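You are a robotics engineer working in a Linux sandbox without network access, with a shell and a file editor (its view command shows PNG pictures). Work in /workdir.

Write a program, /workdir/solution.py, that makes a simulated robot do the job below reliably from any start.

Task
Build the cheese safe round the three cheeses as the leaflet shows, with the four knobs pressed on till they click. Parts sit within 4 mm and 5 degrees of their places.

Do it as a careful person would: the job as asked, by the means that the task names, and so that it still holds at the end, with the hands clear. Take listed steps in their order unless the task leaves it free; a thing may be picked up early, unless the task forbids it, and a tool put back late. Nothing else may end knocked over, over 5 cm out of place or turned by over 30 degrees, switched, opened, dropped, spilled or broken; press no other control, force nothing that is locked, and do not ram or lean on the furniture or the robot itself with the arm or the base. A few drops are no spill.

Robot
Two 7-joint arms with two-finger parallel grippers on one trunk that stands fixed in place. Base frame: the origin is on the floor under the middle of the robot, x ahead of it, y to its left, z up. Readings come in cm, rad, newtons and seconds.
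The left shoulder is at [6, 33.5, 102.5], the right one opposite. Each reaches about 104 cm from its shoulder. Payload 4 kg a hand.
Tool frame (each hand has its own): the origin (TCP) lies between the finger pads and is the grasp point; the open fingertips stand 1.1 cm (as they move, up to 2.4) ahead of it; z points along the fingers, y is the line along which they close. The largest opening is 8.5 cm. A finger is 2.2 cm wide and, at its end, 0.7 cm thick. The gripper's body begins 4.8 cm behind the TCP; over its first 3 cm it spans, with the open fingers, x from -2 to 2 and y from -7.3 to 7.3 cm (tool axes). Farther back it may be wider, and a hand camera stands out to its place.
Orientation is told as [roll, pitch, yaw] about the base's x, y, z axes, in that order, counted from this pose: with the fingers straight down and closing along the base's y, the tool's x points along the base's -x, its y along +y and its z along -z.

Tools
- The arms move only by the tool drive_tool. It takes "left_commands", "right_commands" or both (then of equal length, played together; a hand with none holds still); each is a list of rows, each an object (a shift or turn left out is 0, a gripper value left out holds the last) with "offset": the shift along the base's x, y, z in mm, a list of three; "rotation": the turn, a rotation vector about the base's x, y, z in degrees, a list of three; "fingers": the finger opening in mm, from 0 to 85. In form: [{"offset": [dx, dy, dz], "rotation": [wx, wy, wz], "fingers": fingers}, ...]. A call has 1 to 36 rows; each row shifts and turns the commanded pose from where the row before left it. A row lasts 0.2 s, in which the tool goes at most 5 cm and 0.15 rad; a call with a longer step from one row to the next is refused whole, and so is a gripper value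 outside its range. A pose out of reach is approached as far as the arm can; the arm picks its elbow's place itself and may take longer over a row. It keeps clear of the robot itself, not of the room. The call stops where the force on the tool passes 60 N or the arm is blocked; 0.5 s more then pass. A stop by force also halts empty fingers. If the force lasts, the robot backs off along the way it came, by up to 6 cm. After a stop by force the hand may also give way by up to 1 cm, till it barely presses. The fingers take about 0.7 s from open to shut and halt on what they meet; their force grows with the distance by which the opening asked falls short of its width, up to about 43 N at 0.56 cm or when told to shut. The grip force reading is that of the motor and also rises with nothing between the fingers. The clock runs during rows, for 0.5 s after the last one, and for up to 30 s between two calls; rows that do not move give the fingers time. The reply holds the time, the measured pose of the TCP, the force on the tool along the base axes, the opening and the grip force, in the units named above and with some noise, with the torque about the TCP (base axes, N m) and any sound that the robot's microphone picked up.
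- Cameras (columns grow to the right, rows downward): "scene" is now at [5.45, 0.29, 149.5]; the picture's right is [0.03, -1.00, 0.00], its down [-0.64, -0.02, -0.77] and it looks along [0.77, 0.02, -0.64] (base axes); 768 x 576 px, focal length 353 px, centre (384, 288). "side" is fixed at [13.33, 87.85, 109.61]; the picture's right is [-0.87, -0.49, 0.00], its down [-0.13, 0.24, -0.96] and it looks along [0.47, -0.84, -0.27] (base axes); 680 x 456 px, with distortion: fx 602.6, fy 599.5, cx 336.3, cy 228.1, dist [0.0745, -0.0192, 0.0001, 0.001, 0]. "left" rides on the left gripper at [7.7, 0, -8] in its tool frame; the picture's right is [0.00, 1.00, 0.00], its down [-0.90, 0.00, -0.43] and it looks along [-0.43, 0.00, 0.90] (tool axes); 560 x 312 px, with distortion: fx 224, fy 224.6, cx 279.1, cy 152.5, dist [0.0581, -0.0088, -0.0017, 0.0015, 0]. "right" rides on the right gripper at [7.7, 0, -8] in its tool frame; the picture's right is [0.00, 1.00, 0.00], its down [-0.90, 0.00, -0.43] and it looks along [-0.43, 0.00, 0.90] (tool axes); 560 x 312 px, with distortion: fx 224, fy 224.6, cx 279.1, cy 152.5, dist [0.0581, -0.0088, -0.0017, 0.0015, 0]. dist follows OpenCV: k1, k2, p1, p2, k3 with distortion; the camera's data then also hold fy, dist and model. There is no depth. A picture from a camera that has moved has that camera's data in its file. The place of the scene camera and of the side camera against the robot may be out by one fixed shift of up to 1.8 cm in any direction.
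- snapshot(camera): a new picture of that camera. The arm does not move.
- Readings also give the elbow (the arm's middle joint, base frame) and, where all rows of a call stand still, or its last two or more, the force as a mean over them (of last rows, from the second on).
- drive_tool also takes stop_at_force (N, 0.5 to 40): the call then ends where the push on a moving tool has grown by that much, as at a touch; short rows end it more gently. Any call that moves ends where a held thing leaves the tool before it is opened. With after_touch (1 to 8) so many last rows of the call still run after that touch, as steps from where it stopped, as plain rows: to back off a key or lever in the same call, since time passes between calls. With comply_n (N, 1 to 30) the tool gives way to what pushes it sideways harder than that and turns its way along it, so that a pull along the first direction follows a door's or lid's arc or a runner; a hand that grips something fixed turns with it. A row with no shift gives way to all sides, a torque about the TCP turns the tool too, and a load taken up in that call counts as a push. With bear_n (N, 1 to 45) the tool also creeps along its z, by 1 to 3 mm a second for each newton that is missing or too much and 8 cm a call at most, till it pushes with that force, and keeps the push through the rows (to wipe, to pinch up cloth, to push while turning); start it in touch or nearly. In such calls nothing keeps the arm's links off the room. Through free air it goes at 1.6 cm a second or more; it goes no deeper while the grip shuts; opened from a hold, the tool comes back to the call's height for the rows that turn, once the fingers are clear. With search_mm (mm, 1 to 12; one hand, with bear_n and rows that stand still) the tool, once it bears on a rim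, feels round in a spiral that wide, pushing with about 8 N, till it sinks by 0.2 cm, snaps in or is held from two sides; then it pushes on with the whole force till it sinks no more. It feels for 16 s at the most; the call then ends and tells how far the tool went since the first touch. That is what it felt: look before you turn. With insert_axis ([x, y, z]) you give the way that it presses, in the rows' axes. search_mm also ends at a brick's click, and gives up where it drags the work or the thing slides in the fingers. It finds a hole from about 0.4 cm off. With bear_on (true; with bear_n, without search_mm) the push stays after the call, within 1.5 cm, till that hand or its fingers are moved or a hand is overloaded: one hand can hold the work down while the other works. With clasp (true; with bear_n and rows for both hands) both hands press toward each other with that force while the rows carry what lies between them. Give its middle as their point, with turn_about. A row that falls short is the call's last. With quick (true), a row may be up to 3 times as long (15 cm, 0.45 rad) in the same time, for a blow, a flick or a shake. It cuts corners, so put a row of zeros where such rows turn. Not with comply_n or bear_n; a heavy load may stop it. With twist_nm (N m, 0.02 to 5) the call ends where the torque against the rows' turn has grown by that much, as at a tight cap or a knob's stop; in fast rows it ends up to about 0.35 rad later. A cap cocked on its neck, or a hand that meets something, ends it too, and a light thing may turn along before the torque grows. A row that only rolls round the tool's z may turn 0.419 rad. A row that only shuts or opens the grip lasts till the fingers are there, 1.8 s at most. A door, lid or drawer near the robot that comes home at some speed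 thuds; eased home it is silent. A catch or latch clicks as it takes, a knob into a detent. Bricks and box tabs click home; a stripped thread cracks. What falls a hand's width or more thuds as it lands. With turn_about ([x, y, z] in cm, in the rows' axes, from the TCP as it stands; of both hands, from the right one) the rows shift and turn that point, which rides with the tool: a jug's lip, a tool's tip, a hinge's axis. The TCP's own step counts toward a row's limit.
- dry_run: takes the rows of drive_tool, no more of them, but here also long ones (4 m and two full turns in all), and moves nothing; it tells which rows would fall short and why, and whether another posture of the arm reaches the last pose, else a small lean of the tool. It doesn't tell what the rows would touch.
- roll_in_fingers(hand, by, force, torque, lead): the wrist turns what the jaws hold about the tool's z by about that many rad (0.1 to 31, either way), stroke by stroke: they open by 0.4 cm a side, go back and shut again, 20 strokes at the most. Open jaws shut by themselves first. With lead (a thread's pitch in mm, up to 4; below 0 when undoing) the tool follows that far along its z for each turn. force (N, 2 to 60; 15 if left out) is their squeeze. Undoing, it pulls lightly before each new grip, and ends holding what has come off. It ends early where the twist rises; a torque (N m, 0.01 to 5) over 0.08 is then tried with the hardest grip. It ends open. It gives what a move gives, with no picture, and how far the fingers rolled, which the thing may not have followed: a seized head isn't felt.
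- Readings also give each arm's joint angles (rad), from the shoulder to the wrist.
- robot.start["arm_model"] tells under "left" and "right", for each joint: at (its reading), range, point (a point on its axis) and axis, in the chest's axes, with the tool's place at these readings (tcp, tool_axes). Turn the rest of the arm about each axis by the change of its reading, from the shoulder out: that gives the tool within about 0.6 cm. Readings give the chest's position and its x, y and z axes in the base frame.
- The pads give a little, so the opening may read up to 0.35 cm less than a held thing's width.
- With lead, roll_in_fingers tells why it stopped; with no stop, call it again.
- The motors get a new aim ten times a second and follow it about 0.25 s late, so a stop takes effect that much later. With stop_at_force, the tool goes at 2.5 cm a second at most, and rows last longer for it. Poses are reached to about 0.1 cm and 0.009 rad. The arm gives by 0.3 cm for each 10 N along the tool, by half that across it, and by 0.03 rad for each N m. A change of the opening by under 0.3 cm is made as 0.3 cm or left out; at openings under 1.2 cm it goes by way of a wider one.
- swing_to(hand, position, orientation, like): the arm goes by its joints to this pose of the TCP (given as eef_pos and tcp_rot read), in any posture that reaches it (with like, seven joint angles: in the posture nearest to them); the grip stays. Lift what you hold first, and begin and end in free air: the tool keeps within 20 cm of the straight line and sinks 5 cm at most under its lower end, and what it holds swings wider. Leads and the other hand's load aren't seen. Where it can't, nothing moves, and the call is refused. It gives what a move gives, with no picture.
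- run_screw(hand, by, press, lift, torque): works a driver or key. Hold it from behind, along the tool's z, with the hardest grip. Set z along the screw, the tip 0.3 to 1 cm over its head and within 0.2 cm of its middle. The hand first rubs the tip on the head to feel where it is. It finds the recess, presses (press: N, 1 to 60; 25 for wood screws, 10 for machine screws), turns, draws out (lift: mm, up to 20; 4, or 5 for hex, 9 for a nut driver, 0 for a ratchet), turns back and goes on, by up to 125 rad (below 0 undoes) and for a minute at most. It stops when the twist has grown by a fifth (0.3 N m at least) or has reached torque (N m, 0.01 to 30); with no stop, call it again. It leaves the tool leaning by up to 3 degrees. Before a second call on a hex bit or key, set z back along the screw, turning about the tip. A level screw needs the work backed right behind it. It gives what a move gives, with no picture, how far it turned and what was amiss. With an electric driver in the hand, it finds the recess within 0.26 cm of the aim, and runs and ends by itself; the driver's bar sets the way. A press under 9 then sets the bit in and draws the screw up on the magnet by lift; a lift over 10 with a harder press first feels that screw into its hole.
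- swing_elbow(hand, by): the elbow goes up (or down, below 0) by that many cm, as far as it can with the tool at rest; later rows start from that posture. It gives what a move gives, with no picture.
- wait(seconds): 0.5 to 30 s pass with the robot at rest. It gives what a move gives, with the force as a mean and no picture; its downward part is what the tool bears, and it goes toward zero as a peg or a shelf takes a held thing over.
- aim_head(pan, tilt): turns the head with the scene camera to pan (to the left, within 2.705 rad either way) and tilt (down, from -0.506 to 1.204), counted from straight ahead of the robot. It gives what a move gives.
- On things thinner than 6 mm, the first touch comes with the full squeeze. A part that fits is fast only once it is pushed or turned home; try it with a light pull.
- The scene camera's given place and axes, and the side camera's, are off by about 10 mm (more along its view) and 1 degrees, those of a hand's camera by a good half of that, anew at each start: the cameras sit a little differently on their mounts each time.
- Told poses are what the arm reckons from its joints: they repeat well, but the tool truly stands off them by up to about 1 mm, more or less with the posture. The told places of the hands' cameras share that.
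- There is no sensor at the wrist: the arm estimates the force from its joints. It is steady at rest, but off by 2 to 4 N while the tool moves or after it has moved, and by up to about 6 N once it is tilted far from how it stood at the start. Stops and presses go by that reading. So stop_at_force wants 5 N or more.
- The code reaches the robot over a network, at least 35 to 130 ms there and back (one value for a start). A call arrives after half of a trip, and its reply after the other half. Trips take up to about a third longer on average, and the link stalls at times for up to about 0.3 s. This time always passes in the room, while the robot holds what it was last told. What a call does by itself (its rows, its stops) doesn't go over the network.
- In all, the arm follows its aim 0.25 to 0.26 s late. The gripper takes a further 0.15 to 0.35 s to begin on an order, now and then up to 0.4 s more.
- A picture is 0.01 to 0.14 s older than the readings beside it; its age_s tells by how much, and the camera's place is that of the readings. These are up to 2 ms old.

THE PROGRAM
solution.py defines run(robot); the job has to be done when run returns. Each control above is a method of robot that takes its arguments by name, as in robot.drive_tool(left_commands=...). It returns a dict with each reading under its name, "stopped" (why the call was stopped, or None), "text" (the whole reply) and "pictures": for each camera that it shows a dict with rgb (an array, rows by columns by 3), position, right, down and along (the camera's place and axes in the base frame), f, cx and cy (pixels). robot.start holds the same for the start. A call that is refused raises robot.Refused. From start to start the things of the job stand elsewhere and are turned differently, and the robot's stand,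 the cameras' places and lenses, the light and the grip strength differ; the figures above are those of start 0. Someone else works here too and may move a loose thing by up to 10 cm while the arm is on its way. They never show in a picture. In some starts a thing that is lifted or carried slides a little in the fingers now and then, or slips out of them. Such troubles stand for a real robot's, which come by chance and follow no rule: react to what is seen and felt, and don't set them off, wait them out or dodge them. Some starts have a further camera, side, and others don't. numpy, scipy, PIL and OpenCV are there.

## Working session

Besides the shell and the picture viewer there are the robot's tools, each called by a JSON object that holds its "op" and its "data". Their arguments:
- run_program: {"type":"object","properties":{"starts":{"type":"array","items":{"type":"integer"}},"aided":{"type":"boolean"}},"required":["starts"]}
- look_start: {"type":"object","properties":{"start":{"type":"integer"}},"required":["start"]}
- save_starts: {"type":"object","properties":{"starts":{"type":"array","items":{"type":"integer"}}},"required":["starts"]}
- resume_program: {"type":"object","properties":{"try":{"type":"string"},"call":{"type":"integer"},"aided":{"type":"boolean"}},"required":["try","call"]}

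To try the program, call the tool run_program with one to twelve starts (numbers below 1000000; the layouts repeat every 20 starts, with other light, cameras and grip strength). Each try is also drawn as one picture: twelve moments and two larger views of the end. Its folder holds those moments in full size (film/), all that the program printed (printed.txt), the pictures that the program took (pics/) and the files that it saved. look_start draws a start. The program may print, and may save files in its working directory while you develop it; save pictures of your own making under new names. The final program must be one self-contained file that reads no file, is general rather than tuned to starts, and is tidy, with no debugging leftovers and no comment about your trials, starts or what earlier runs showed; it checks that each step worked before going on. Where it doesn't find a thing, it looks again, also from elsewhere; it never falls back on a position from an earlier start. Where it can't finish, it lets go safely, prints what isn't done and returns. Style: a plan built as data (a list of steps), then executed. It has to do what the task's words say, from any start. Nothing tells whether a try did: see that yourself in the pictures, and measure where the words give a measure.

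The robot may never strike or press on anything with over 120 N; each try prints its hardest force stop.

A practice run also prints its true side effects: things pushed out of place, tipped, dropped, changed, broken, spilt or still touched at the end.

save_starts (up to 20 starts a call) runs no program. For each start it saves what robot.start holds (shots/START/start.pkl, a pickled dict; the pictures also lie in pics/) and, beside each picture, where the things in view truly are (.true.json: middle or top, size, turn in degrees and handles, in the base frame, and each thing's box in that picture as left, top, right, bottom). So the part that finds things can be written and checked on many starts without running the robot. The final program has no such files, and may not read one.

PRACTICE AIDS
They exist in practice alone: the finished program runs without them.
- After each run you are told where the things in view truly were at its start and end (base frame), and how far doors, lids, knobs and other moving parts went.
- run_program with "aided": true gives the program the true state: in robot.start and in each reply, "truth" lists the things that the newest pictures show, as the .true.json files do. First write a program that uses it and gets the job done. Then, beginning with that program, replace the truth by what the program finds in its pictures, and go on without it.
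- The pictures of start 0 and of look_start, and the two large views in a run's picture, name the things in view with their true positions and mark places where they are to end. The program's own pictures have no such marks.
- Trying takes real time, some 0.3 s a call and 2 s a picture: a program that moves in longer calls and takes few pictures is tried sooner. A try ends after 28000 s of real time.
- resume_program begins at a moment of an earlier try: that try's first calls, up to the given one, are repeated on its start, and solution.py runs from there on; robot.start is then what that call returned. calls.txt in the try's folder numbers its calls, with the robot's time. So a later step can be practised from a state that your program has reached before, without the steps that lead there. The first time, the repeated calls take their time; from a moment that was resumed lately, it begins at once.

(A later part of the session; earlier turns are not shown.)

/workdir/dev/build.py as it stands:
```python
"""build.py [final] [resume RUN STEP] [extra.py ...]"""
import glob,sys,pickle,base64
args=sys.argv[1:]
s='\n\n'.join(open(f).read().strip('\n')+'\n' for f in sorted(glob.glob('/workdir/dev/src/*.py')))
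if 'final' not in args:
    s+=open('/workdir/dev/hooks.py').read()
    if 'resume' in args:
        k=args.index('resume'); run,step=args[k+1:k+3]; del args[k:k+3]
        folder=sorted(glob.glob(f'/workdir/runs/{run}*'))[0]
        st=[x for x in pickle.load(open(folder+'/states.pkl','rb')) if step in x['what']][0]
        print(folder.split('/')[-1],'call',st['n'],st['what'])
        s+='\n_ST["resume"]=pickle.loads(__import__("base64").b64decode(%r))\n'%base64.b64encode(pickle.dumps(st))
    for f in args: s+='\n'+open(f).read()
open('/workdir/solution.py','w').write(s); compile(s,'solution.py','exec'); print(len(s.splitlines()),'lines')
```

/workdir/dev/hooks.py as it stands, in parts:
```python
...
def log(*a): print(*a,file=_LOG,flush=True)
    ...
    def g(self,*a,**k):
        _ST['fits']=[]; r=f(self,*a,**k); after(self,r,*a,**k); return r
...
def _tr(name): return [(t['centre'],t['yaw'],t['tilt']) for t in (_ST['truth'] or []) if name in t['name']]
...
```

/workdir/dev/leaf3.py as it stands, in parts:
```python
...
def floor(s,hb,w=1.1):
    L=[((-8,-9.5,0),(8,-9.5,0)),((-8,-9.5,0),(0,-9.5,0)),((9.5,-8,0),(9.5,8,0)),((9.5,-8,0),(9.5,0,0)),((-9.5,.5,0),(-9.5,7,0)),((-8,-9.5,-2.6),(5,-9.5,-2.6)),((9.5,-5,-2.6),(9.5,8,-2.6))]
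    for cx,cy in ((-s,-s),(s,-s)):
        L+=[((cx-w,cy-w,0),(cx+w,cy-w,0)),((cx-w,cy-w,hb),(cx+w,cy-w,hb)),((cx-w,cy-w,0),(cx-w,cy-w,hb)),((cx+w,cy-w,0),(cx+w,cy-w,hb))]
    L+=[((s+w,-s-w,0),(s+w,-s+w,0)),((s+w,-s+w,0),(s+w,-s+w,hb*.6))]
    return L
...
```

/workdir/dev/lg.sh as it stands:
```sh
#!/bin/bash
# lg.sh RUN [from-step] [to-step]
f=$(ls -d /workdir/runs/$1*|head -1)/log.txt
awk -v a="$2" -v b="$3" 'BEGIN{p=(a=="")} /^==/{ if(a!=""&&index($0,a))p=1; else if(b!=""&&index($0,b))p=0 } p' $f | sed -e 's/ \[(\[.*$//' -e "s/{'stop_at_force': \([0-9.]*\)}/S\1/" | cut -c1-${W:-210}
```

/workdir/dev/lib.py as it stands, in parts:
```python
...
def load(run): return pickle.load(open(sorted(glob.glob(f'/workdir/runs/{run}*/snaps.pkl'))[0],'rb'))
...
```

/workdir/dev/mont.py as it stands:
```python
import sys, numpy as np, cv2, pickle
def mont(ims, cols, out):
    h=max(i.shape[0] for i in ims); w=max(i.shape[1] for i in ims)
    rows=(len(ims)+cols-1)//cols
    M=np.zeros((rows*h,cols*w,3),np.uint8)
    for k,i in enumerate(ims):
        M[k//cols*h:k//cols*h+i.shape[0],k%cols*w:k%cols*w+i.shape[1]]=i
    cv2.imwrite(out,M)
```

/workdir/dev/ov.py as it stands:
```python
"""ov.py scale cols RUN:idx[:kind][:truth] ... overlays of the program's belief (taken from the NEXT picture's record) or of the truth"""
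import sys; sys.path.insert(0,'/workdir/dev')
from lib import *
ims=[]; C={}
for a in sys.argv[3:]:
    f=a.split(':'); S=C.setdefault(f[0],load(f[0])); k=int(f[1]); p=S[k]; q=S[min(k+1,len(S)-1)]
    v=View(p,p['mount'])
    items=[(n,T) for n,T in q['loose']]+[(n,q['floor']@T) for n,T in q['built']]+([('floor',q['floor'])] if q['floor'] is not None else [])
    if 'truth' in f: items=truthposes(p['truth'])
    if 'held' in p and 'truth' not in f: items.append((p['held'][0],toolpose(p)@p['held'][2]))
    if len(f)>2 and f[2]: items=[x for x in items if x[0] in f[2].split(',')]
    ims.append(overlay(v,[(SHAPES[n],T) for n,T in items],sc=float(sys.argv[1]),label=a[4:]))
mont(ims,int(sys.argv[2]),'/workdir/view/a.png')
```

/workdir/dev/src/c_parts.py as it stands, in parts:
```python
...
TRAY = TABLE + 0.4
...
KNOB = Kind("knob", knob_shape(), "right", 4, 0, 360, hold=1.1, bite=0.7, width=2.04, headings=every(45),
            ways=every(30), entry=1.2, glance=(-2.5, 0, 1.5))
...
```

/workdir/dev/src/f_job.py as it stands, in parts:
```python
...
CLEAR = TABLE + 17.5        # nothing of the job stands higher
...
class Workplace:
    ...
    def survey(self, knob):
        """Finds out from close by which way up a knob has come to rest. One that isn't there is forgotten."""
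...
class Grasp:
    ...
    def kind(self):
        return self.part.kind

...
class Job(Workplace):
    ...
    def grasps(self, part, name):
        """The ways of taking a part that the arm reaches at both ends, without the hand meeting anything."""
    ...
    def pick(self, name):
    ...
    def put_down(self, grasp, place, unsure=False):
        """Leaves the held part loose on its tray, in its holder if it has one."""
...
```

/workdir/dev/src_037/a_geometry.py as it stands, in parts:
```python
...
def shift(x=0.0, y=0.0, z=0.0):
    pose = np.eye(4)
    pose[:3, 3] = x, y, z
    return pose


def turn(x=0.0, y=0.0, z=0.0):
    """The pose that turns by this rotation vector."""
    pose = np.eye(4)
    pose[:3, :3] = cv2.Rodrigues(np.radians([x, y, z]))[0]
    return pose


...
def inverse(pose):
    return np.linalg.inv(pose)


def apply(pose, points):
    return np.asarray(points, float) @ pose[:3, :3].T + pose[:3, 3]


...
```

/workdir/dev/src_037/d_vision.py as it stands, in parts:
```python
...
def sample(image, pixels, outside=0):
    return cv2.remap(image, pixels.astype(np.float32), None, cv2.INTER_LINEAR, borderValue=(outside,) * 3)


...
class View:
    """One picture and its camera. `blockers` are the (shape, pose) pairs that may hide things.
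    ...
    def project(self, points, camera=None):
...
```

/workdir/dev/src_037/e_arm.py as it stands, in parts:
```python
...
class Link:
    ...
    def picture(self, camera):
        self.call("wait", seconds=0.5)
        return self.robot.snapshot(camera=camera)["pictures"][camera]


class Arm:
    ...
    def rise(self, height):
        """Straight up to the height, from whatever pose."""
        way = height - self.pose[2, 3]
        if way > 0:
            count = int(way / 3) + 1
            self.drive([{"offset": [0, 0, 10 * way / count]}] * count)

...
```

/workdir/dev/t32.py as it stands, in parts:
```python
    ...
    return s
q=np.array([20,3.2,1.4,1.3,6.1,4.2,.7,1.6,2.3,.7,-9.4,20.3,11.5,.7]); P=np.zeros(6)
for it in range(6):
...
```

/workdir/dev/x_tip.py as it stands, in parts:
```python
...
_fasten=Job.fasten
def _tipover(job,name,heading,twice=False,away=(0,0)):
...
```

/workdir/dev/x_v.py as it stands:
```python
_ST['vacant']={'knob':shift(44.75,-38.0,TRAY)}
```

```bash
cd /workdir; W=170 dev/lg.sh 038_start7 | head -60;  W=170 dev/lg.sh 037_start6 "front right knob" | head -40; grep -n "choose" runs/037_start6/log.txt | tail -12
```

```text
== press on the front right knob  (call 810, 593 s real)
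  choose (45.66 -32.84 74.30 y-0.0 t0.0) pick h90 lean 0 pitch 0 -> h75 cost 0.0
  p0 near knob [0.12 -0.11 0.07 | 0.0 0.0 0.0] 0.81 (45.77 -32.95 74.37 y-0.0 t0.0)
    #818 t1064 r S12 [46.12, -33.0, 77.86] F [-2.2, -0.5, 3.2] w 3.87 0.1 stopped in row 6 (right hand): the force on the tool changed by as much as was asked; the comman
  TROUBLE Trouble('the fingers met something on their way to the knob')
== press on the front right knob  (call 823, 603 s real)
  choose (45.77 -32.95 74.37 y-0.0 t0.0) pick h-0 lean 0 pitch 0 -> h-150 cost 31.4
  p1 near knob [-0.13 0.12 -0.11 | 0.0 0.0 0.0] 0.71 (45.65 -32.83 74.26 y-0.0 t0.0)
    #831 t1080 r S12 [45.66, -32.81, 77.92] F [-2.2, -1.0, 2.8] w 3.84 0.0 stopped in row 6 (right hand): the force on the tool changed by as much as was asked; the comma
  p2 twoview [-0.03 -0.01 -0.04 | 0.0 0.0 0.0] 0.75 (45.62 -32.84 74.22 y-0.0 t0.0) last 0.76
    squeeze #838 0.000 -> w 1.92 F 38.7 [45.69, -32.8, 78.17]
    settle 5 [-0.04  0.04 -0.03] J [ 0.1  0.6  0.4  2.  -0.4  0.6 -2.1]
    #850 t1104 r S8 [44.68, -38.02, 78.3] F [-0.2, -0.4, 0.4] w 1.92 38.3  
  PUTDOWN (44.75 -38.00 74.40 y-150.0 t0.0)
  p5 hypo [-0.01 0.00 0.03 | 0.0 0.0 0.0] 0.86 (44.67 -38.05 74.43 y-0.0 t0.0)
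  p5 SURVEY [('upright', '(44.67 -38.05 74.43 y-0.0 t0.0)')]
  choose (44.67 -38.05 74.43 y-0.0 t0.0) pick h90 lean 0 pitch 0 -> h75 cost 0.0
  p6 near knob [-0.01 -0.01 -0.00 | 0.0 0.0 0.0] 0.90 (44.66 -38.06 74.42 y-0.0 t0.0)
    #882 t1149 r S12 [44.59, -38.07, 77.06] F [0.2, 0.2, 0.1] w 3.84 0.1  
  p7 twoview [0.01 0.02 0.04 | 0.0 0.0 0.0] 0.83 (44.67 -38.04 74.46 y-0.0 t0.0) last 0.81
    squeeze #889 0.000 -> w 2.08 F 38.9 [44.73, -38.02, 77.21]
  p8 held [0.01 0.02 -0.03 | 0.0 -0.0 -0.0] 0.93 0.93
  p8 safe True (58.58 -4.84 74.00 y-14.9 t0.0) 0.83 0.83 0.83 0.83 0.83
    #899 t1168 r S8 [49.05, -10.34, 91.04] F [-0.5, -0.1, 0.1] w 2.08 38.9  
    #900 t1169 r S8 [49.03, -10.32, 90.75] F [-0.8, -0.7, 4.5] w 2.08 39.0  
  p9 safe True (58.57 -4.84 74.00 y-14.9 t0.0) 0.91 0.91 0.91 0.90 0.90
  p9 inspect [-0.02 0.01 0.11 | 0.0 0.0 -0.0] 0.89
    #915 t1188 r  [49.14, -10.36, 92.27] F [-2.9, -2.8, 16.7] w 0.0 29.0  {'heard': 'snap'}
  p10 safe True (58.56 -4.85 74.00 y-15.0 t0.0) 0.95 0.95 0.95 0.95 0.95
  p10 inspect [0.06 -0.06 0.09 | 0.0 0.0 0.0] 0.74
== take the hands clear  (call 922, 682 s real)
elbows 33.52 41.78 calls 923 real 684
== press on the front right knob  (call 869, 831 s real)
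  choose (43.02 -43.85 74.44 y-42.8 t0.0) pick h-43 lean 30 pitch 0 -> h-73 cost 20.4
  p116 near knob [-0.04 -0.00 -0.03 | 0.0 0.0 -0.9] 0.72 (42.99 -43.83 74.42 y-43.7 t0.0)
    #877 t1185 r S12 [43.65, -44.36, 78.19] F [1.6, -0.4, 3.1] w 3.89 0.0 stopped in row 6 (right hand): the force on the tool changed by as much as was asked; the comman
  TROUBLE Trouble('the fingers met something on their way to the knob')
== press on the front right knob  (call 882, 840 s real)
  choose (42.99 -43.83 74.42 y-43.7 t0.0) pick h46 lean 0 pitch 0 -> h-104 cost 30.4
  p117 near knob [-0.09 -0.08 -0.10 | 0.0 0.0 0.2] 0.62 (42.87 -43.83 74.32 y-43.4 t0.0)
    #891 t1204 r S12 [42.91, -43.89, 77.93] F [1.4, 2.5, 1.3] w 3.85 0.0 stopped in row 6 (right hand): the force on the tool changed by as much as was asked; the command
  TROUBLE Trouble('the fingers met something on their way to the knob')
== press on the front right knob  (call 896, 849 s real)
  choose (42.87 -43.83 74.32 y-43.4 t0.0) pick h-43 lean 30 pitch 0 -> h-73 cost 57.5
  p118 near knob [0.10 0.09 0.09 | 0.0 0.0 -0.1] 0.74 (43.00 -43.83 74.41 y-43.6 t0.0)
    #904 t1221 r S12 [43.62, -44.36, 78.19] F [0.1, -0.1, 1.3] w 3.89 0.0 stopped in row 6 (right hand): the force on the tool changed by as much as was asked; the comman
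  TROUBLE Trouble('the fingers met something on their way to the knob')
== press on the front right knob  (call 909, 856 s real)
  choose (43.00 -43.83 74.41 y-43.6 t0.0) pick h46 lean 0 pitch 0 -> h-104 cost 66.4
  p119 near knob [-0.10 -0.08 -0.08 | 0.0 0.0 0.5] 0.66 (42.88 -43.82 74.33 y-43.1 t0.0)
    #917 t1239 r S12 [42.87, -43.9, 77.94] F [-0.4, 0.9, -0.9] w 3.82 0.1 stopped in row 6 (right hand): the force on the tool changed by as much as was asked; the comman
  TROUBLE Trouble('the fingers met something on their way to the knob')
== press on the front right knob  (call 922, 862 s real)
  choose (42.88 -43.82 74.33 y-43.1 t0.0) pick h-43 lean 30 pitch 0 -> h-73 cost 92.7
  p120 near knob [0.11 0.05 0.08 | 0.0 0.0 -0.3] 0.75 (42.99 -43.86 74.41 y-43.3 t0.0)
    #930 t1256 r S12 [43.64, -44.43, 78.16] F [0.7, -0.4, 1.0] w 3.89 0.1 stopped in row 6 (right hand): the force on the tool changed by as much as was asked; the comman
  TROUBLE Trouble('the fingers met something on their way to the knob')
== press on the front right knob  (call 935, 868 s real)
  choose (42.99 -43.86 74.41 y-43.3 t0.0) pick h47 lean 0 pitch 0 -> h-103 cost 102.4
  p121 near knob [-0.09 -0.05 -0.05 | 0.0 0.0 0.7] 0.67 (42.89 -43.84 74.36 y-42.6 t0.0)
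    #943 t1275 r S12 [42.94, -43.89, 77.92] F [0.5, -0.2, 2.6] w 3.89 0.0 stopped in row 6 (right hand): the force on the tool changed by as much as was asked; the comman
  TROUBLE Trouble('the fingers met something on their way to the knob')
elbows 37.88 52.3 calls 950 real 876
201:  choose (57.34 19.73 74.39 y-3.3 t0.0) pick h-93 lean 0 pitch 0 -> h-82 cost 0.0
214:  choose (63.72 -39.64 74.35 y18.2 t2.1) pick h108 lean 0 pitch 0 -> h98 cost 0.0
227:  choose (38.02 -39.79 74.38 y-0.0 t0.0) pick h-90 lean 0 pitch 0 -> h-82 cost 0.0
251:  choose (39.85 -44.69 74.49 y-0.0 t0.0) pick h-0 lean 0 pitch 0 -> h8 cost 0.0
266:  choose (41.45 -49.62 74.45 y-0.0 t0.0) pick h45 lean 0 pitch 0 -> h53 cost 0.0
281:  choose (43.04 -54.57 74.46 y-0.0 t0.0) pick h90 lean 0 pitch 0 -> h98 cost 0.0
296:  choose (43.02 -43.85 74.44 y-42.8 t0.0) pick h-43 lean 30 pitch 0 -> h-73 cost 20.4
301:  choose (42.99 -43.83 74.42 y-43.7 t0.0) pick h46 lean 0 pitch 0 -> h-104 cost 30.4
306:  choose (42.87 -43.83 74.32 y-43.4 t0.0) pick h-43 lean 30 pitch 0 -> h-73 cost 57.5
311:  choose (43.00 -43.83 74.41 y-43.6 t0.0) pick h46 lean 0 pitch 0 -> h-104 cost 66.4
316:  choose (42.88 -43.82 74.33 y-43.1 t0.0) pick h-43 lean 30 pitch 0 -> h-73 cost 92.7
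321:  choose (42.99 -43.86 74.41 y-43.3 t0.0) pick h47 lean 0 pitch 0 -> h-103 cost 102.4
```

```bash
cd /workdir; echo "_ST['vacant']={'knob':shift(41.45,-49.62,TRAY)}; _ST['unsure']=True" > dev/x_v.py; python3 dev/build.py resume 037_start6 "front right knob" dev/x_v.py; grep -n "front right knob" runs/037_start6/log.txt | head -3; sed -n 278,296p runs/037_start6/log.txt | cut -c1-200
```

```text
037_start6 call 869 press on the front right knob
1832 lines
295:== press on the front right knob  (call 869, 831 s real)
300:== press on the front right knob  (call 882, 840 s real)
305:== press on the front right knob  (call 896, 849 s real)
  p110 safe True (52.77 -7.93 74.00 y8.0 t0.0) 0.88 0.88 0.88 0.87 0.87 [([52.8, -7.8, 75.3], -82.0, 0)]
  p110 inspect [0.06 -0.03 -0.06 | 0.0 0.0 -0.0] 0.82
== press on the front left knob  (call 821, 789 s real)
  choose (43.04 -54.57 74.46 y-0.0 t0.0) pick h90 lean 0 pitch 0 -> h98 cost 0.0
  p111 near knob [0.00 -0.07 -0.11 | 0.0 0.0 0.0] 0.86 (43.04 -54.64 74.36 y-0.0 t0.0)
    #830 t1125 r {'stop_at_force': 12} [43.01, -54.58, 77.04] F [1.8, 1.1, 0.7] w 3.89 0.1  
  p112 twoview [0.01 0.06 0.10 | 0.0 0.0 0.0] 0.82 (43.05 -54.57 74.45 y-0.0 t0.0) last 0.86
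    squeeze #836 0.000 -> w 2.02 F 28.0 [43.03, -54.6, 77.08]
  p113 held [-0.15 -0.01 -0.13 | -0.0 -0.0 -0.0] 0.76 0.76
  p113 safe True (52.80 -7.84 74.00 y8.0 t0.0) 0.88 0.88 0.87 0.87 0.87 [([52.8, -7.8, 75.3], -82.0, 0)]
    #846 t1146 r {'stop_at_force': 8} [43.96, -1.11, 90.9] F [1.7, -0.2, 0.7] w 2.05 27.8  
    #847 t1147 r {'stop_at_force': 8} [44.0, -1.04, 90.35] F [1.8, -1.2, 1.4] w 2.05 27.6  
  p114 safe True (52.83 -7.82 74.00 y8.0 t0.0) 0.83 0.82 0.82 0.80 0.77 [([52.8, -7.8, 75.3], -82.0, 0)]
  p114 inspect [-0.02 -0.12 -0.10 | 0.0 0.0 0.0] 0.74
    #862 t1165 r  [44.03, -1.13, 92.24] F [0.9, 1.1, 15.7] w 0.0 17.9  {'heard': 'snap'}
  p115 safe True (52.82 -7.89 74.00 y8.2 t0.0) 0.89 0.89 0.89 0.89 0.89 [([52.8, -7.8, 75.3], -82.0, 0)]
  p115 inspect [0.06 0.15 -0.01 | 0.0 0.0 0.0] 0.69
== press on the front right knob  (call 869, 831 s real)
  choose (43.02 -43.85 74.44 y-42.8 t0.0) pick h-43 lean 30 pitch 0 -> h-73 cost 20.4
```

{"op": "resume_program", "data": {"try": "037_start6", "call": 869, "aided": true}}

```text
start 6: the program ran to its end; ended at 1479 s after 251 calls; force stops 0; side effects: none; picture: runs/039_start6/film.png
truly, at the start (base frame, cm): cheese safe floor middle [52.8, -7.8, 75.3], turned -82.0 degrees; grooved post middle [44.0, -37.9, 81.4], turned -72.0 degrees; grooved post middle [45.6, -42.8, 81.4], turned 18.0 degrees; grooved post middle [47.2, -47.8, 81.4], turned -72.0 degrees; grooved post middle [48.7, -52.7, 81.4], turned 18.0 degrees; gauze panel middle [52.2, -43.4, 79.3], turned -72.0 degrees; gauze panel middle [56.0, -42.2, 79.3], turned -72.0 degrees; gauze panel middle [59.8, -41.0, 79.3], turned -72.0 degrees; sliding gauze door middle [63.9, -39.7, 81.1], turned -72.0 degrees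; small camembert middle [42.0, 27.9, 75.7], turned -3.0 degrees; blue cheese wedge middle [41.5, 20.1, 76.0], turned -3.0 degrees; waxed gouda block middle [41.1, 13.2, 75.7], turned -3.0 degrees; cheese safe roof middle [57.2, 19.7, 76.5], turned -93.0 degrees; brass knob middle [38.1, -39.8, 75.4], turned -72.0 degrees; brass knob middle [39.7, -44.7, 75.4], turned -72.0 degrees; brass knob middle [41.2, -49.7, 75.4], turned -72.0 degrees
truly, at the end (base frame, cm): cheese safe floor middle [52.8, -7.8, 75.3], turned -82.0 degrees; grooved post middle [60.9, -14.0, 81.9], turned -82.0 degrees; grooved post middle [59.0, 0.3, 81.9], turned 8.0 degrees; grooved post middle [46.6, -15.9, 81.9], turned -172.0 degrees; grooved post middle [44.7, -1.7, 81.9], turned 98.0 degrees; gauze panel middle [53.8, -15.0, 81.5], turned 8.0 degrees; gauze panel middle [60.0, -6.9, 81.5], turned -82.0 degrees; gauze panel middle [51.8, -0.7, 81.5], turned 8.0 degrees; sliding gauze door middle [45.7, -8.8, 83.3], turned -82.0 degrees; small camembert middle [54.8, -4.8, 77.9], turned 5.0 degrees; blue cheese wedge middle [55.7, -11.0, 78.2], turned 8.0 degrees; waxed gouda block middle [49.4, -8.3, 77.9], turned 98.0 degrees; cheese safe roof middle [52.8, -7.8, 88.7], turned -82.0 degrees; brass knob middle [46.1, -16.6, 88.9], turned -138.0 degrees; brass knob middle [59.5, 1.0, 88.9], turned -64.0 degrees; brass knob middle [61.6, -14.5, 88.9], turned -64.0 degrees
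The cheese safe is built.
```

```bash
cd /workdir; W=170 dev/lg.sh 039_start6 | head -70
```

```text
== press on the front right knob  (call 869, 567 s real)
  p2 hypo [0.06 0.07 0.32 | 0.0 0.0 6.3] 0.19 (43.22 -43.97 74.72 y-158.7 t0.0)
  p2 SURVEY []
  p3 hints [[71.0, 1.0], [73.0, -17.0], [34.0, -36.0], [53.0, -1.0], [51.0, -1.0]]
  p4 recognise knob ['35,-38:0.68']
  p5 recognise knob ['35,-38:0.76']
  stock ['knob(35.02 -37.54 75.50 y-0.0']
  choose (35.02 -37.54 74.40 y-0.0 t0.0) pick h-135 lean 5 pitch 0 -> h-97 cost 1.1
  p6 near knob [0.21 -0.10 -0.00 | 0.0 0.0 0.0] 0.59 (35.23 -37.64 74.40 y-0.0 t0.0)
    #908 t1221 r S12 [35.32, -37.55, 77.23] F [1.2, 1.1, 0.6] w 3.89 0.0  
  p7 twoview [-0.17 -0.11 0.43 | 0.0 0.0 0.0] 0.60 (35.05 -37.75 74.83 y-0.0 t0.0) last 0.65
    squeeze #915 0.000 -> w 2.09 F 27.8 [35.2, -37.63, 77.63]
  p8 held [-0.57 -0.03 1.27 | 0.1 0.0 -0.0] 0.40 0.52
  p9 held [0.08 0.05 0.21 | 0.0 -0.0 -0.0] 0.44 0.46 2VIEWS
  p9 safe True (52.81 -7.85 74.00 y7.8 t0.0) 0.77 0.77 0.76 0.76 0.76
    #932 t1246 r S8 [46.31, -16.36, 92.14] F [1.4, 0.0, 1.4] w 2.05 27.9 stopped in row 10 (right hand): the force on the tool changed by as much as was asked; the comman
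    #933 t1248 r S8 [46.28, -16.34, 92.14] F [1.3, 0.7, 0.8] w 2.05 27.8 stopped in row 7 (right hand): the force on the tool changed by as much as was asked; the command
  p10 held [0.10 0.02 -0.02 | -0.0 -0.0 0.0] 0.49 0.51
  p10 safe True (52.75 -7.83 74.00 y7.9 t0.0) 0.72 0.72 0.71 0.71 0.70
    #942 t1258 r S8 [46.28, -16.25, 92.12] F [1.5, 0.3, -0.4] w 2.05 28.4 stopped in row 10 (right hand): the force on the tool changed by as much as was asked; the comma
    #943 t1260 r S8 [46.29, -16.23, 92.11] F [1.7, 0.6, -0.8] w 2.05 27.8 stopped in row 7 (right hand): the force on the tool changed by as much as was asked; the comman
  p11 held [0.10 0.02 -0.07 | 0.0 -0.0 -0.0] 0.51 0.54
  p11 safe True (52.77 -7.83 74.00 y7.8 t0.0) 0.70 0.70 0.70 0.70 0.70
    #953 t1270 r S8 [46.46, -16.15, 92.11] F [0.6, -1.0, 0.0] w 2.05 27.2 stopped in row 10 (right hand): the force on the tool changed by as much as was asked; the comma
    #954 t1272 r S8 [46.43, -16.14, 92.11] F [1.2, -0.7, 0.1] w 2.05 28.1 stopped in row 6 (right hand): the force on the tool changed by as much as was asked; the comman
  p12 held [0.04 -0.01 -0.06 | 0.0 0.0 0.0] 0.49 0.54
  p12 safe True (52.75 -7.86 74.00 y7.9 t0.0) 0.71 0.70 0.69 0.69 0.69
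    #966 t1284 r S8 [46.32, -16.02, 92.1] F [0.1, 0.8, -0.5] w 2.05 28.2 stopped in row 9 (right hand): the force on the tool changed by as much as was asked; the command
    #967 t1285 r S8 [46.26, -16.0, 92.1] F [0.9, 0.8, -0.6] w 2.05 27.5 stopped in row 6 (right hand): the force on the tool changed by as much as was asked; the commande
  p13 held [0.01 0.01 -0.04 | 0.0 0.0 -0.0] 0.49 0.52
  p13 safe True (52.74 -7.83 74.00 y7.9 t0.0) 0.67 0.66 0.66 0.66 0.66
    #977 t1296 r S8 [46.2, -16.1, 92.11] F [0.4, 1.6, 0.4] w 2.05 27.6 stopped in row 9 (right hand): the force on the tool changed by as much as was asked; the commanded
    #978 t1298 r S8 [46.12, -16.09, 92.12] F [1.4, 1.0, 1.1] w 2.05 28.2 stopped in row 6 (right hand): the force on the tool changed by as much as was asked; the command
  p14 held [0.03 0.01 -0.03 | -0.0 0.0 -0.0] 0.55 0.59
  p14 safe True (52.77 -7.82 74.00 y7.9 t0.0) 0.68 0.68 0.68 0.68 0.67
    #988 t1307 r S8 [46.28, -16.2, 92.11] F [3.0, 0.3, 0.6] w 2.05 28.1 stopped in row 8 (right hand): the force on the tool changed by as much as was asked; the commande
    #989 t1309 r S8 [46.29, -16.19, 92.11] F [2.3, 0.6, 0.3] w 2.05 27.5 stopped in row 5 (right hand): the force on the tool changed by as much as was asked; the command
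    #996 t1319 r S8 [35.5, -37.41, 77.59] F [1.6, -2.2, 0.3] w 2.05 27.5  
  PUTDOWN (35.05 -37.75 74.83 y-0.0 t0.0)
  TROUBLE Trouble('the knob would not go in')
== press on the front right knob  (call 1003, 695 s real)
  p17 hypo [0.01 -0.03 0.06 | 0.0 0.0 0.8] 0.76 (35.19 -37.64 74.46 y-44.6 t0.0)
  p17 SURVEY [('lying', '(35.19 -37.64 74.46 y-44.6 t0.0)')]
  choose (35.19 -37.64 74.46 y-44.6 t0.0) pick h-45 lean 30 pitch 0 -> h-75 cost 6.1
  p18 near knob [0.02 0.01 0.01 | 0.0 0.0 -1.4] 0.89 (35.21 -37.65 74.46 y-46.1 t0.0)
    #1030 t1363 r S12 [35.8, -38.19, 77.58] F [1.1, 1.0, 3.7] w 3.89 0.7  
  p19 twoview [-0.01 -0.01 -0.01 | 0.0 0.0 1.8] 0.85 (35.20 -37.65 74.45 y-44.3 t0.0) last 0.81
    squeeze #1037 0.000 -> w 2.05 F 27.7 [35.79, -38.21, 77.63]
    #1043 t1382 r {'hand': 'right', 'by': 8.590251391983784} [41.04, -47.92, 78.69] F [2.5, 0.0, -0.8] w 2.05 27.6  {'right hand out of reach, approached as far as the ar
    settle 6 [ 0.04 -0.02 -0.04] J [ 0.8  1.   1.   2.4  0.8 -0.  -2.2]
    #1050 t1389 r S8 [41.0, -47.95, 77.16] F [3.1, 0.6, 1.2] w 2.05 27.4  
  PUTDOWN (41.71 -50.58 75.43 y-74.6 t72.0)
    #1055 t1396 r {'hand': 'right', 'by': 1.3530802569496245} [40.97, -47.9, 94.46] F [4.0, -0.2, 0.4] w 8.53 0.0  
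  p22 hypo [-0.00 -0.02 0.05 | 0.0 0.0 0.0] 0.89 (41.32 -49.34 74.45 y-0.0 t0.0)
  p22 SURVEY [('upright', '(41.32 -49.34 74.45 y-0.0 t0.0)')]
  choose (41.32 -49.34 74.45 y-0.0 t0.0) pick h45 lean 0 pitch 0 -> h53 cost 0.0
  p23 near knob [-0.01 -0.03 -0.04 | 0.0 0.0 0.0] 0.84 (41.31 -49.37 74.41 y-0.0 t0.0)
    #1082 t1434 r S12 [41.26, -49.37, 77.17] F [2.2, 0.2, -0.6] w 3.89 0.1  
  p24 twoview [-0.01 -0.00 -0.06 | 0.0 0.0 0.0] 0.77 (41.30 -49.37 74.35 y-0.0 t0.0) last 0.78
    squeeze #1088 0.000 -> w 2.05 F 27.7 [41.24, -49.36, 77.16]
  p25 held [0.06 0.00 -0.12 | 0.0 -0.0 -0.0] 0.87 0.87
  p25 safe True (52.74 -7.88 74.00 y7.9 t0.0) 0.89 0.88 0.88 0.88 0.88
    #1097 t1452 r S8 [46.06, -16.72, 91.04] F [2.2, 1.5, -0.2] w 2.05 28.2  
    #1098 t1453 r S8 [46.06, -16.72, 90.7] F [2.0, 0.9, 4.3] w 2.05 27.7  
  p26 safe True (52.74 -7.91 74.00 y7.8 t0.0) 0.91 0.91 0.91 0.91 0.91
  p26 inspect [-0.03 -0.00 0.06 | 0.0 0.0 0.0] 0.87
    #1112 t1470 r  [46.11, -16.69, 92.24] F [0.2, 0.1, 18.0] w 0.0 17.7  {'heard': 'snap'}
  p27 safe True (52.74 -7.84 74.00 y7.9 t0.0) 0.97 0.97 0.97 0.97 0.97
  p27 inspect [0.02 -0.04 0.07 | 0.0 0.0 0.0] 0.74
== take the hands clear  (call 1119, 767 s real)
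```

```bash
cd /workdir; cat dev/x_tip.py dev/x_par.py; python3 - <<'E'
import pickle
for r in ('030_start14','037_start19','037_start25'):
    for s in pickle.load(open(f'/workdir/runs/{r}/states.pkl','rb')):
        if 'back left knob' in s['what']: print(r,s['n'],[(n,T[:2,3].round(1)) for n,T in s['loose']])
E
```

```text
# practice only: tips knobs over on purpose, so that standing them up can be tried
_fasten=Job.fasten
def _tipover(job,name,heading,twice=False,away=(0,0)):
    part=[p for p in sorted(job.loose,key=lambda p:p.pose[1,3]) if p.kind is KNOB][0]; home=part.pose
    ch=Job.choose; de=Job.destinations
    def dest(self,p,n):
        spot=inverse(self.floor)@shift(*(home[:2,3]+away),TRAY)
        return [(spot@turn(z=w)@shift(z=1.35)@turn(y=-72*sg)@shift(z=-1.05),abs(wrap(w-heading))/50) for w in every(15) for sg in ((1,) if p.kind is LYING_KNOB else (1,))]
    Job.destinations=dest
    try:
      for rep in range(1+twice):
        if rep==0: part.kind=replace(KNOB,leans=(-30,42),hold=1.05,fallen=True)
        else:
            part=job.loose[-1]; job.survey(part); part=job.loose[-1]
            part.pose=part.pose@turn(z=180)   # so that it goes over on its head
        Job.choose=lambda s,n: next(s.grasps(part,n))
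        job.pick(name); g=job.held; job.put_down(g,job.floor@g.seat)
    finally: Job.choose=ch; Job.destinations=de
    job.arms['right'].rise(CLEAR+3); job.loose[-1].unsure=True; job.knob_fell=True; job.vacant[KNOB]=home
def fasten(job,name):
    for t in _TIPS.pop(name,()): _tipover(job,name,*t); job.link.picture('right'); log('  TIPPED',_tr('knob'))
    _fasten(job,name)
Job.fasten=fasten
_TIPS={'back left knob':[(-60,),(20,True),(-150,False,(0.5,0)),(170,)]}
030_start14 598 [('knob', array([ 36.7, -42.7])), ('knob', array([ 37.6, -37.6])), ('knob', array([ 39.3, -27.3])), ('knob', array([ 38.5, -32.5]))]
037_start19 620 [('knob', array([ 48.7, -38.2])), ('knob', array([ 48.7, -22.5])), ('knob', array([ 48.7, -33. ])), ('knob', array([ 48.7, -27.8]))]
037_start25 608 [('knob', array([ 35.7, -40.2])), ('knob', array([ 33.9, -29.9])), ('knob', array([ 34.7, -35.1])), ('knob', array([ 33. , -24.7]))]
```

```bash
cd /workdir; sed -i "s/job.vacant\[KNOB\]=home/job.vacant.setdefault('knob',home)/" dev/x_tip.py; cat > dev/x_hem.py <<'E'
# practice only: puts knobs against the rack, the rim and the cleats
_R=shift(40.4,-31.3,TRAY)@turn(z=10)@shift(0.6)
def _hem(job,name,tips,x,y,yaw,tipz):
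    if tips: _tipover(job,name,0,tips==2); part=job.loose[-1]; job.survey(part); part=job.loose[-1]
    else: part=[p for p in job.loose if p.kind is KNOB][0]
    ch=Job.choose; de=Job.destinations; kind=part.kind
    Job.destinations=lambda s,p,n: [(inverse(s.floor)@_R@shift(x,y)@turn(z=yaw),0)]
    try:
        part.kind=replace(kind,leans=(0,),hold=tipz+0.7,fallen=True)
        Job.choose=lambda s,n: next(s.grasps(part,n))
        job.pick(name); g=job.held; job.put_down(g,job.floor@g.seat)
    finally: Job.choose=ch; Job.destinations=de
    job.arms['right'].rise(CLEAR+3); p=job.loose[-1]; p.kind=kind; p.pose=_R@shift(x,y); p.unsure=True; job.knob_fell=True
    job.hidden=[q for q in job.loose if q is not p and q.kind.name=='knob']
_ch0=Job.choose
def _ch(s,n):
    hid=[q for q in getattr(s,'hidden',[]) if q in s.loose and len([1 for p in s.loose if p.kind.name=='knob'])>len([1 for q in s.hidden if q in s.loose])]
    gr=Job.grasps; Job.grasps=lambda s,p,n: iter(()) if p in hid else gr(s,p,n)
    try: return _ch0(s,n)
    finally: Job.grasps=gr
Job.choose=_ch
def fasten(job,name):
    t=_HEM.pop(name,None)
    if t: job.hidden=[]; _hem(job,name,*t); job.link.picture('right'); log('  HEMMED',_tr('knob'))
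    _fasten(job,name)
Job.fasten=fasten
_TIPS={}
_HEM={'back left knob':(1,-2.85,0,40,1.5),'back right knob':(2,-2.7,5,0,1.5),'front left knob':(1,-7.7,-9.7,0,1.5),'front right knob':(0,3.5,4.2,0,1.7)}
E
python3 dev/build.py resume 037_start25 "back left knob" dev/x_tip.py dev/x_hem.py
```

```text
037_start25 call 608 press on the back left knob
1883 lines
```

{"op": "resume_program", "data": {"try": "037_start25", "call": 608, "aided": true}}

```text
start 25: the program ran to its end; ended at 1124 s after 238 calls; force stops 0; side effects: none; picture: runs/040_start25/film.png
truly, at the start (base frame, cm): cheese safe floor middle [48.5, -1.0, 75.3], turned -94.0 degrees; grooved post middle [39.1, -23.6, 81.4], turned -80.0 degrees; grooved post middle [40.0, -28.8, 81.4], turned 10.0 degrees; grooved post middle [40.9, -33.9, 81.4], turned -80.0 degrees; grooved post middle [41.8, -39.0, 81.4], turned 10.0 degrees; gauze panel middle [46.5, -30.3, 79.3], turned -80.0 degrees; gauze panel middle [50.4, -29.6, 79.3], turned -80.0 degrees; gauze panel middle [54.3, -28.9, 79.3], turned -80.0 degrees; sliding gauze door middle [58.6, -28.1, 81.1], turned -80.0 degrees; small camembert middle [35.4, 39.6, 75.7], turned -10.0 degrees; blue cheese wedge middle [34.0, 31.9, 76.0], turned -10.0 degrees; waxed gouda block middle [32.8, 25.1, 75.7], turned -10.0 degrees; cheese safe roof middle [49.5, 29.7, 76.5], turned -100.0 degrees; brass knob middle [33.0, -24.7, 75.4], turned -80.0 degrees; brass knob middle [33.9, -29.8, 75.4], turned -80.0 degrees; brass knob middle [34.8, -35.0, 75.4], turned -80.0 degrees
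truly, at the end (base frame, cm): cheese safe floor middle [48.5, -1.0, 75.3], turned -94.0 degrees; grooved post middle [55.1, -8.7, 81.9], turned -95.0 degrees; grooved post middle [56.2, 5.6, 81.9], turned -5.0 degrees; grooved post middle [40.7, -7.6, 81.9], turned 176.0 degrees; grooved post middle [41.8, 6.7, 81.9], turned 84.0 degrees; gauze panel middle [55.7, -1.6, 81.5], turned -94.0 degrees; gauze panel middle [49.0, 6.2, 81.5], turned -5.0 degrees; gauze panel middle [47.9, -8.2, 81.5], turned -5.0 degrees; sliding gauze door middle [41.3, -0.4, 83.3], turned -94.0 degrees; small camembert middle [51.2, 1.5, 77.9], turned -14.0 degrees; blue cheese wedge middle [50.6, -4.7, 78.2], turned -5.0 degrees; waxed gouda block middle [45.1, -0.6, 77.9], turned 86.0 degrees; cheese safe roof middle [48.5, -1.0, 88.7], turned -95.0 degrees; brass knob middle [56.8, 6.2, 88.9], turned -84.0 degrees; brass knob middle [55.6, -9.4, 88.9], turned -84.0 degrees; brass knob middle [37.6, -35.4, 75.4], turned -168.0 degrees
EXC IndexError('list index out of range') press on the front left knob
```

```bash
cd /workdir; W=150 dev/lg.sh 040_start25 | grep -E "==|TROUBLE|SURVEY|HEMMED|PUTDOWN|choose|squeeze|stopped|SLIP|Error|snap|stock" | head -120
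```

```text
== press on the back left knob  (call 608, 376 s real)
    squeeze #624 0.000 -> w 2.04 F 39.9 [36.94, -40.13, 77.4]
  PUTDOWN (35.95 -41.15 75.43 y-75.0 t72.0)
  p4 SURVEY [('lying', '(35.74 -40.19 74.48 y104.8 t0.0)')]
    squeeze #677 0.000 -> w 1.52 F 39.8 [35.77, -40.37, 78.41]
  TROUBLE Trouble('the fingers missed the knob')
== press on the back left knob  (call 683, 434 s real)
  choose (32.99 -24.71 74.39 y-0.0 t0.0) pick h135 lean 5 pitch 0 -> h130 cost 1.0
    squeeze #697 0.000 -> w 2.08 F 39.7 [33.61, -24.8, 77.29]
    #725 t965 r  [56.94, 6.15, 92.26] F [0.4, 0.9, 14.2] w 0.0 29.8  {'heard': 'snap'}
== press on the back right knob  (call 732, 477 s real)
    squeeze #746 0.000 -> w 2.04 F 39.7 [36.07, -35.0, 77.42]
  PUTDOWN (34.98 -36.04 75.43 y-75.0 t72.0)
  p16 SURVEY [('lying', '(34.70 -34.98 74.46 y105.4 t0.0)')]
    #788 t1052 r S12 [35.03, -35.95, 78.85] F [-0.6, -0.1, 0.8] w 3.8 0.0 stopped in row 5 (right hand): the force on the tool changed by as much as w
  TROUBLE Trouble('the fingers met something on their way to the knob')
== press on the back right knob  (call 793, 526 s real)
  choose (33.90 -29.85 74.40 y-0.0 t0.0) pick h135 lean 5 pitch 0 -> h131 cost 1.0
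    squeeze #809 0.000 -> w 2.08 F 39.8 [34.5, -29.98, 77.34]
    #839 t1117 r  [55.75, -9.37, 92.26] F [-1.1, -0.8, 14.8] w 0.0 29.7  {'heard': 'snap'}
== press on the front left knob  (call 846, 571 s real)
    if t: job.hidden=[]; _hem(job,name,*t); job.link.picture('right'); log('  HEMMED',_tr('knob'))
    if tips: _tipover(job,name,0,tips==2); part=job.loose[-1]; job.survey(part); part=job.loose[-1]
IndexError: list index out of range
```

```bash
cd /workdir; W=230 dev/lg.sh 040_start25 "back right knob" "front left" | head -24; python3 dev/ov.py 1.6 2 040_start25:16:knob 040_start25:17:knob 040_start25:5:knob 040_start25:6:knob
```

```text
== press on the back right knob  (call 732, 477 s real)
  p12 near knob [0.48 0.09 0.06 | 0.0 0.0 0.0] 0.81 (35.21 -34.99 74.41 y-0.0 t0.0)
    #740 t982 r S12 [36.05, -34.99, 77.38] F [-0.4, 0.9, 1.5] w 3.92 0.0  
  p13 twoview [0.05 -0.00 0.04 | 0.0 0.0 0.0] 0.83 (35.26 -34.99 74.46 y-0.0 t0.0) last 0.84
    squeeze #746 0.000 -> w 2.04 F 39.7 [36.07, -35.0, 77.42]
    #755 t1003 r S8 [34.27, -33.52, 77.13] F [-0.9, -0.5, 0.9] w 2.04 39.7  
  PUTDOWN (34.98 -36.04 75.43 y-75.0 t72.0)
    #762 t1015 r {'hand': 'right', 'by': 5.248344234796036} [34.6, -34.68, 94.47] F [0.9, -0.5, 0.3] w 8.52 0.0  
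    #764 t1019 r {'hand': 'right', 'by': 2.3481720234371437} [34.66, -35.2, 94.48] F [0.5, -0.5, -0.3] w 8.52 0.1  
    #767 t1022 r {'hand': 'right', 'by': 1.8389599761145519} [34.7, -35.27, 83.94] F [-0.6, -0.1, -0.3] w 8.52 0.1  
    #771 t1033 r {'hand': 'right', 'position': [np.float64(37.87), np.float64(-42.02), np.float64(107.99)], 'like': [0, 0.3, 0, 1.5, 0, 1.35, 0], 'orientation': [np.float64(2.220446049250313e-16), np.float64(0.0), np.float64(3.141
  p16 hypo [0.03 0.01 0.06 | 0.0 0.0 -0.3] 0.85 (34.70 -34.98 74.46 y105.4 t0.0)
  p16 SURVEY [('lying', '(34.70 -34.98 74.46 y105.4 t0.0)')]
  p17 near knob [0.19 0.00 0.01 | 0.0 0.0 -0.3] 0.83 (34.75 -35.16 74.47 y-74.9 t0.0)
    #788 t1052 r S12 [35.03, -35.95, 78.85] F [-0.6, -0.1, 0.8] w 3.8 0.0 stopped in row 5 (right hand): the force on the tool changed by as much as was asked; the commanded pose now lies on the row's line, as far along as t {'sto
  TROUBLE Trouble('the fingers met something on their way to the knob')
== press on the back right knob  (call 793, 526 s real)
  choose (33.90 -29.85 74.40 y-0.0 t0.0) pick h135 lean 5 pitch 0 -> h131 cost 1.0
  p18 near knob [0.50 -0.01 0.00 | 0.0 0.0 0.0] 0.75 (34.40 -29.86 74.41 y-0.0 t0.0)
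    #803 t1073 r S12 [34.47, -29.98, 77.31] F [0.0, -0.3, -0.4] w 3.88 0.0  
  p19 twoview [-0.03 0.03 0.10 | 0.0 0.0 0.0] 0.83 (34.37 -29.83 74.51 y-0.0 t0.0) last 0.81
    squeeze #809 0.000 -> w 2.08 F 39.8 [34.5, -29.98, 77.34]
  p20 held [0.07 -0.01 -0.01 | 0.1 0.0 0.0] 0.74 0.74
  p20 safe True (48.54 -0.96 74.00 y-4.8 t0.0) 0.78 0.78 0.78 0.77 0.77
```

View /workdir/view/a.png

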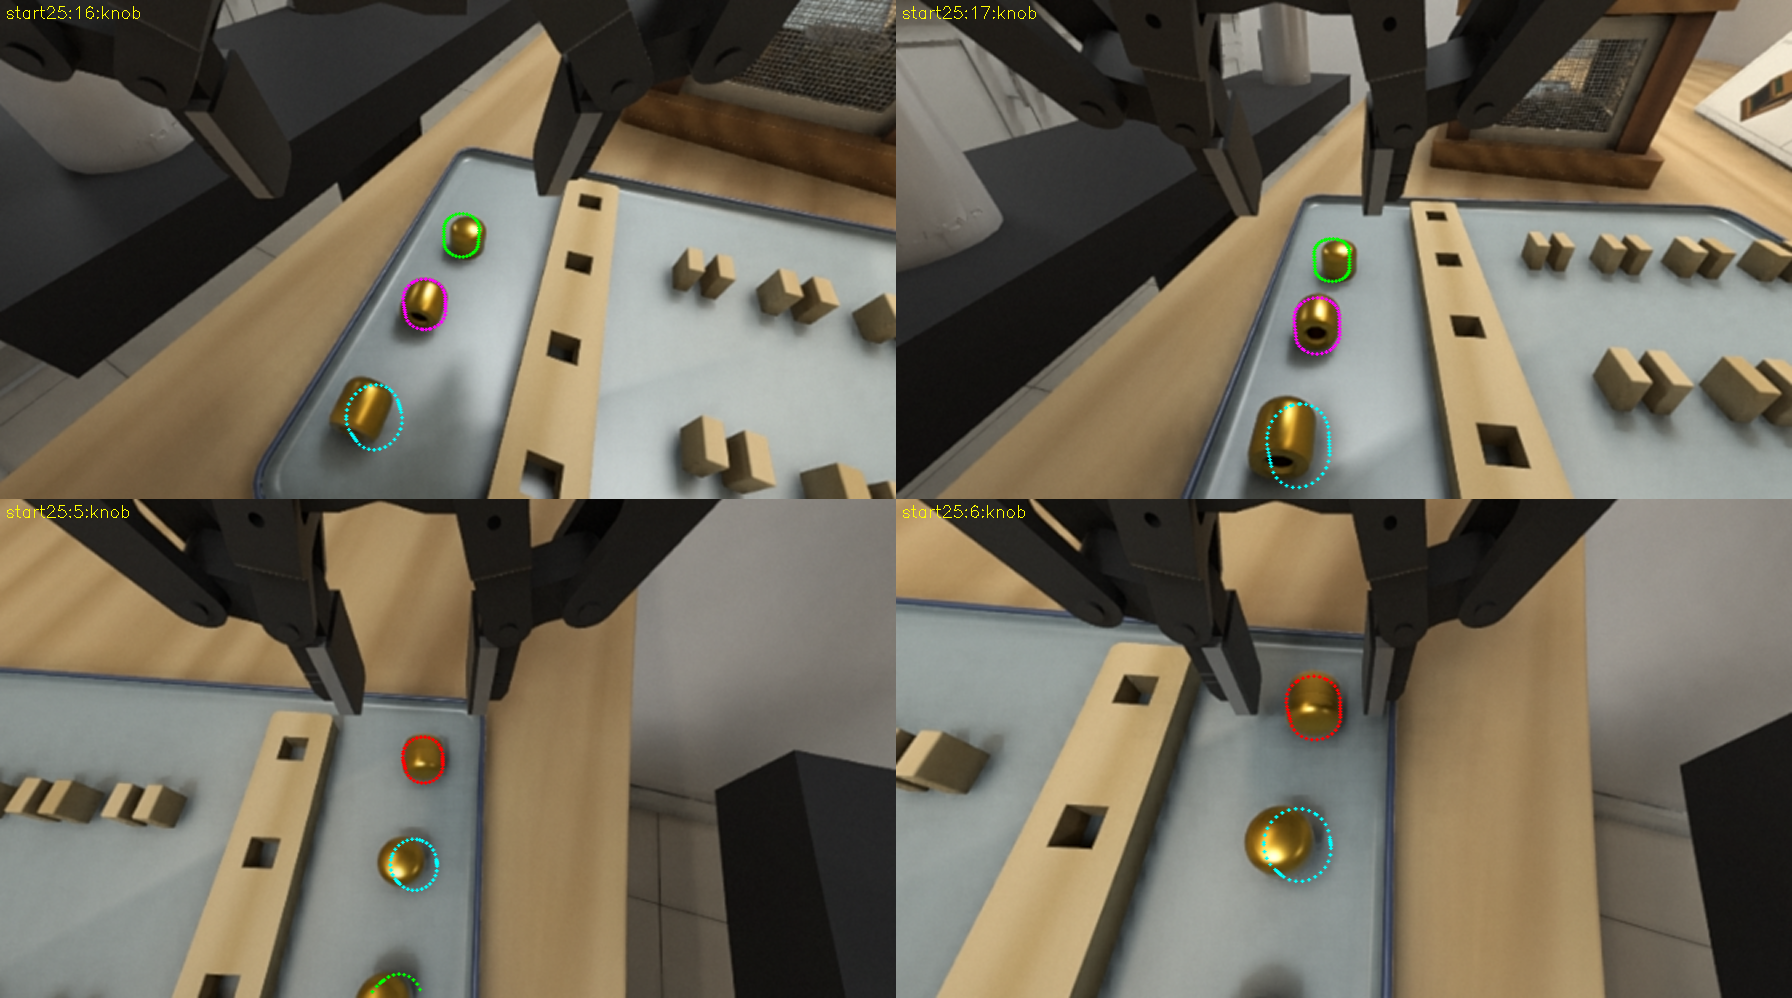

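```bash
cd /workdir; sed -i 's/q=np.array(\[20,3.2,1.4,1.3,6.1,4.2,.7,1.6,2.3,.7,-9.4,20.3,11.5,.7\])/q=np.array([20,3.2,1.4,1.3,6.1,4.2,.7,1.6,1.55,.7,-9.4,20.0,11.5,1.3])/' dev/t32.py; python3 dev/t32.py; cat > dev/t33.py <<'E'
import sys; sys.path.insert(0,'/workdir/dev')
from lib import *
# darkness profile across the rim, rectified at several heights
S=load('037_start7'); R=shift(50.93,-38.35,TRAY)@turn(z=22)@shift(0.57,-.04)
def prof(k,z,axis,rng,other):
    p=S[k]; v=View(p,p['mount']); t=np.arange(*rng,0.05)
    pts=np.array([[(a,o,z) if axis==0 else (o,a,z) for a in t] for o in other])
    c=sample(v.image,v.project(apply(R,pts))).mean(0); b=c[:,2]/(c[:,1]+1); d=c.mean(1)
    w=np.clip(b-np.percentile(b,60),0,9)**2
    return round(float((t*w).sum()/w.sum()),2),apply(inverse(R),v.eye).round(0)
for z in (0.6,1.0,1.4):
    print('z',z,'front',[prof(k,z,0,(-11,-8),[3,5,7])[0] for k in (93,94,95,105,106)],'left',[prof(k,z,1,(10,13),[-6,-4,3])[0] for k in (93,94,95,105,106)],'back',[prof(k,z,0,(18,23),[7,8,9])[0] for k in (93,106)])
print([prof(k,1,0,(-11,-8),[3,5,7])[1] for k in (93,94,95,105,106)])
E
python3 dev/t33.py
```

```text
[-0.026 -0.031  0.     0.     0.    -0.071] [20.03  3.2   1.34  1.33  6.11  4.18  0.67  1.59  1.78  0.67 -9.45 20.51 11.57  1.13] 0.9266621473424834
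[-0.026 -0.031  0.     0.     0.    -0.069] [20.03  3.2   1.34  1.33  6.12  4.33  0.66  1.89  1.78  0.67 -9.46 20.65 11.58  1.08] 0.478924295332007
[-0.026 -0.033  0.     0.     0.    -0.065] [20.03  3.2   1.34  1.33  6.11  4.34  0.67  1.91  1.78  0.66 -9.46 20.66 11.57  1.08] 0.4553328358492763
[-0.026 -0.033  0.     0.     0.    -0.064] [20.03  3.2   1.34  1.33  6.12  4.34  0.67  1.91  1.78  0.66 -9.47 20.66 11.57  1.08] 0.4661825633437502
[-0.026 -0.033  0.     0.     0.    -0.067] [20.03  3.2   1.34  1.33  6.12  4.34  0.67  1.91  1.78  0.66 -9.47 20.66 11.56  1.08] 0.45083931461950044
[-0.026 -0.034  0.     0.     0.    -0.066] [20.03  3.2   1.34  1.33  6.12  4.34  0.67  1.91  1.78  0.66 -9.47 20.66 11.57  1.08] 0.4520260093294155
z 0.6 front [-9.73, -9.73, -9.72, -9.73, -9.69] left [10.95, 11.89, 11.47, 11.86, 11.82] back [20.92, 21.22]
z 1.0 front [-9.64, -9.39, -9.7, -9.39, -9.6] left [10.75, 11.67, 11.1, 11.81, 11.87] back [20.27, 20.55]
z 1.4 front [-9.57, -9.04, -9.7, -9.06, -9.5] left [10.5, 11.47, 10.94, 11.75, 11.92] back [19.16, 19.86]
[array([-6.,  0., 17.]), array([ 3.,  4., 17.]), array([-9., -4., 17.]), array([ 4., 10., 17.]), array([-6., 14., 17.])]
```

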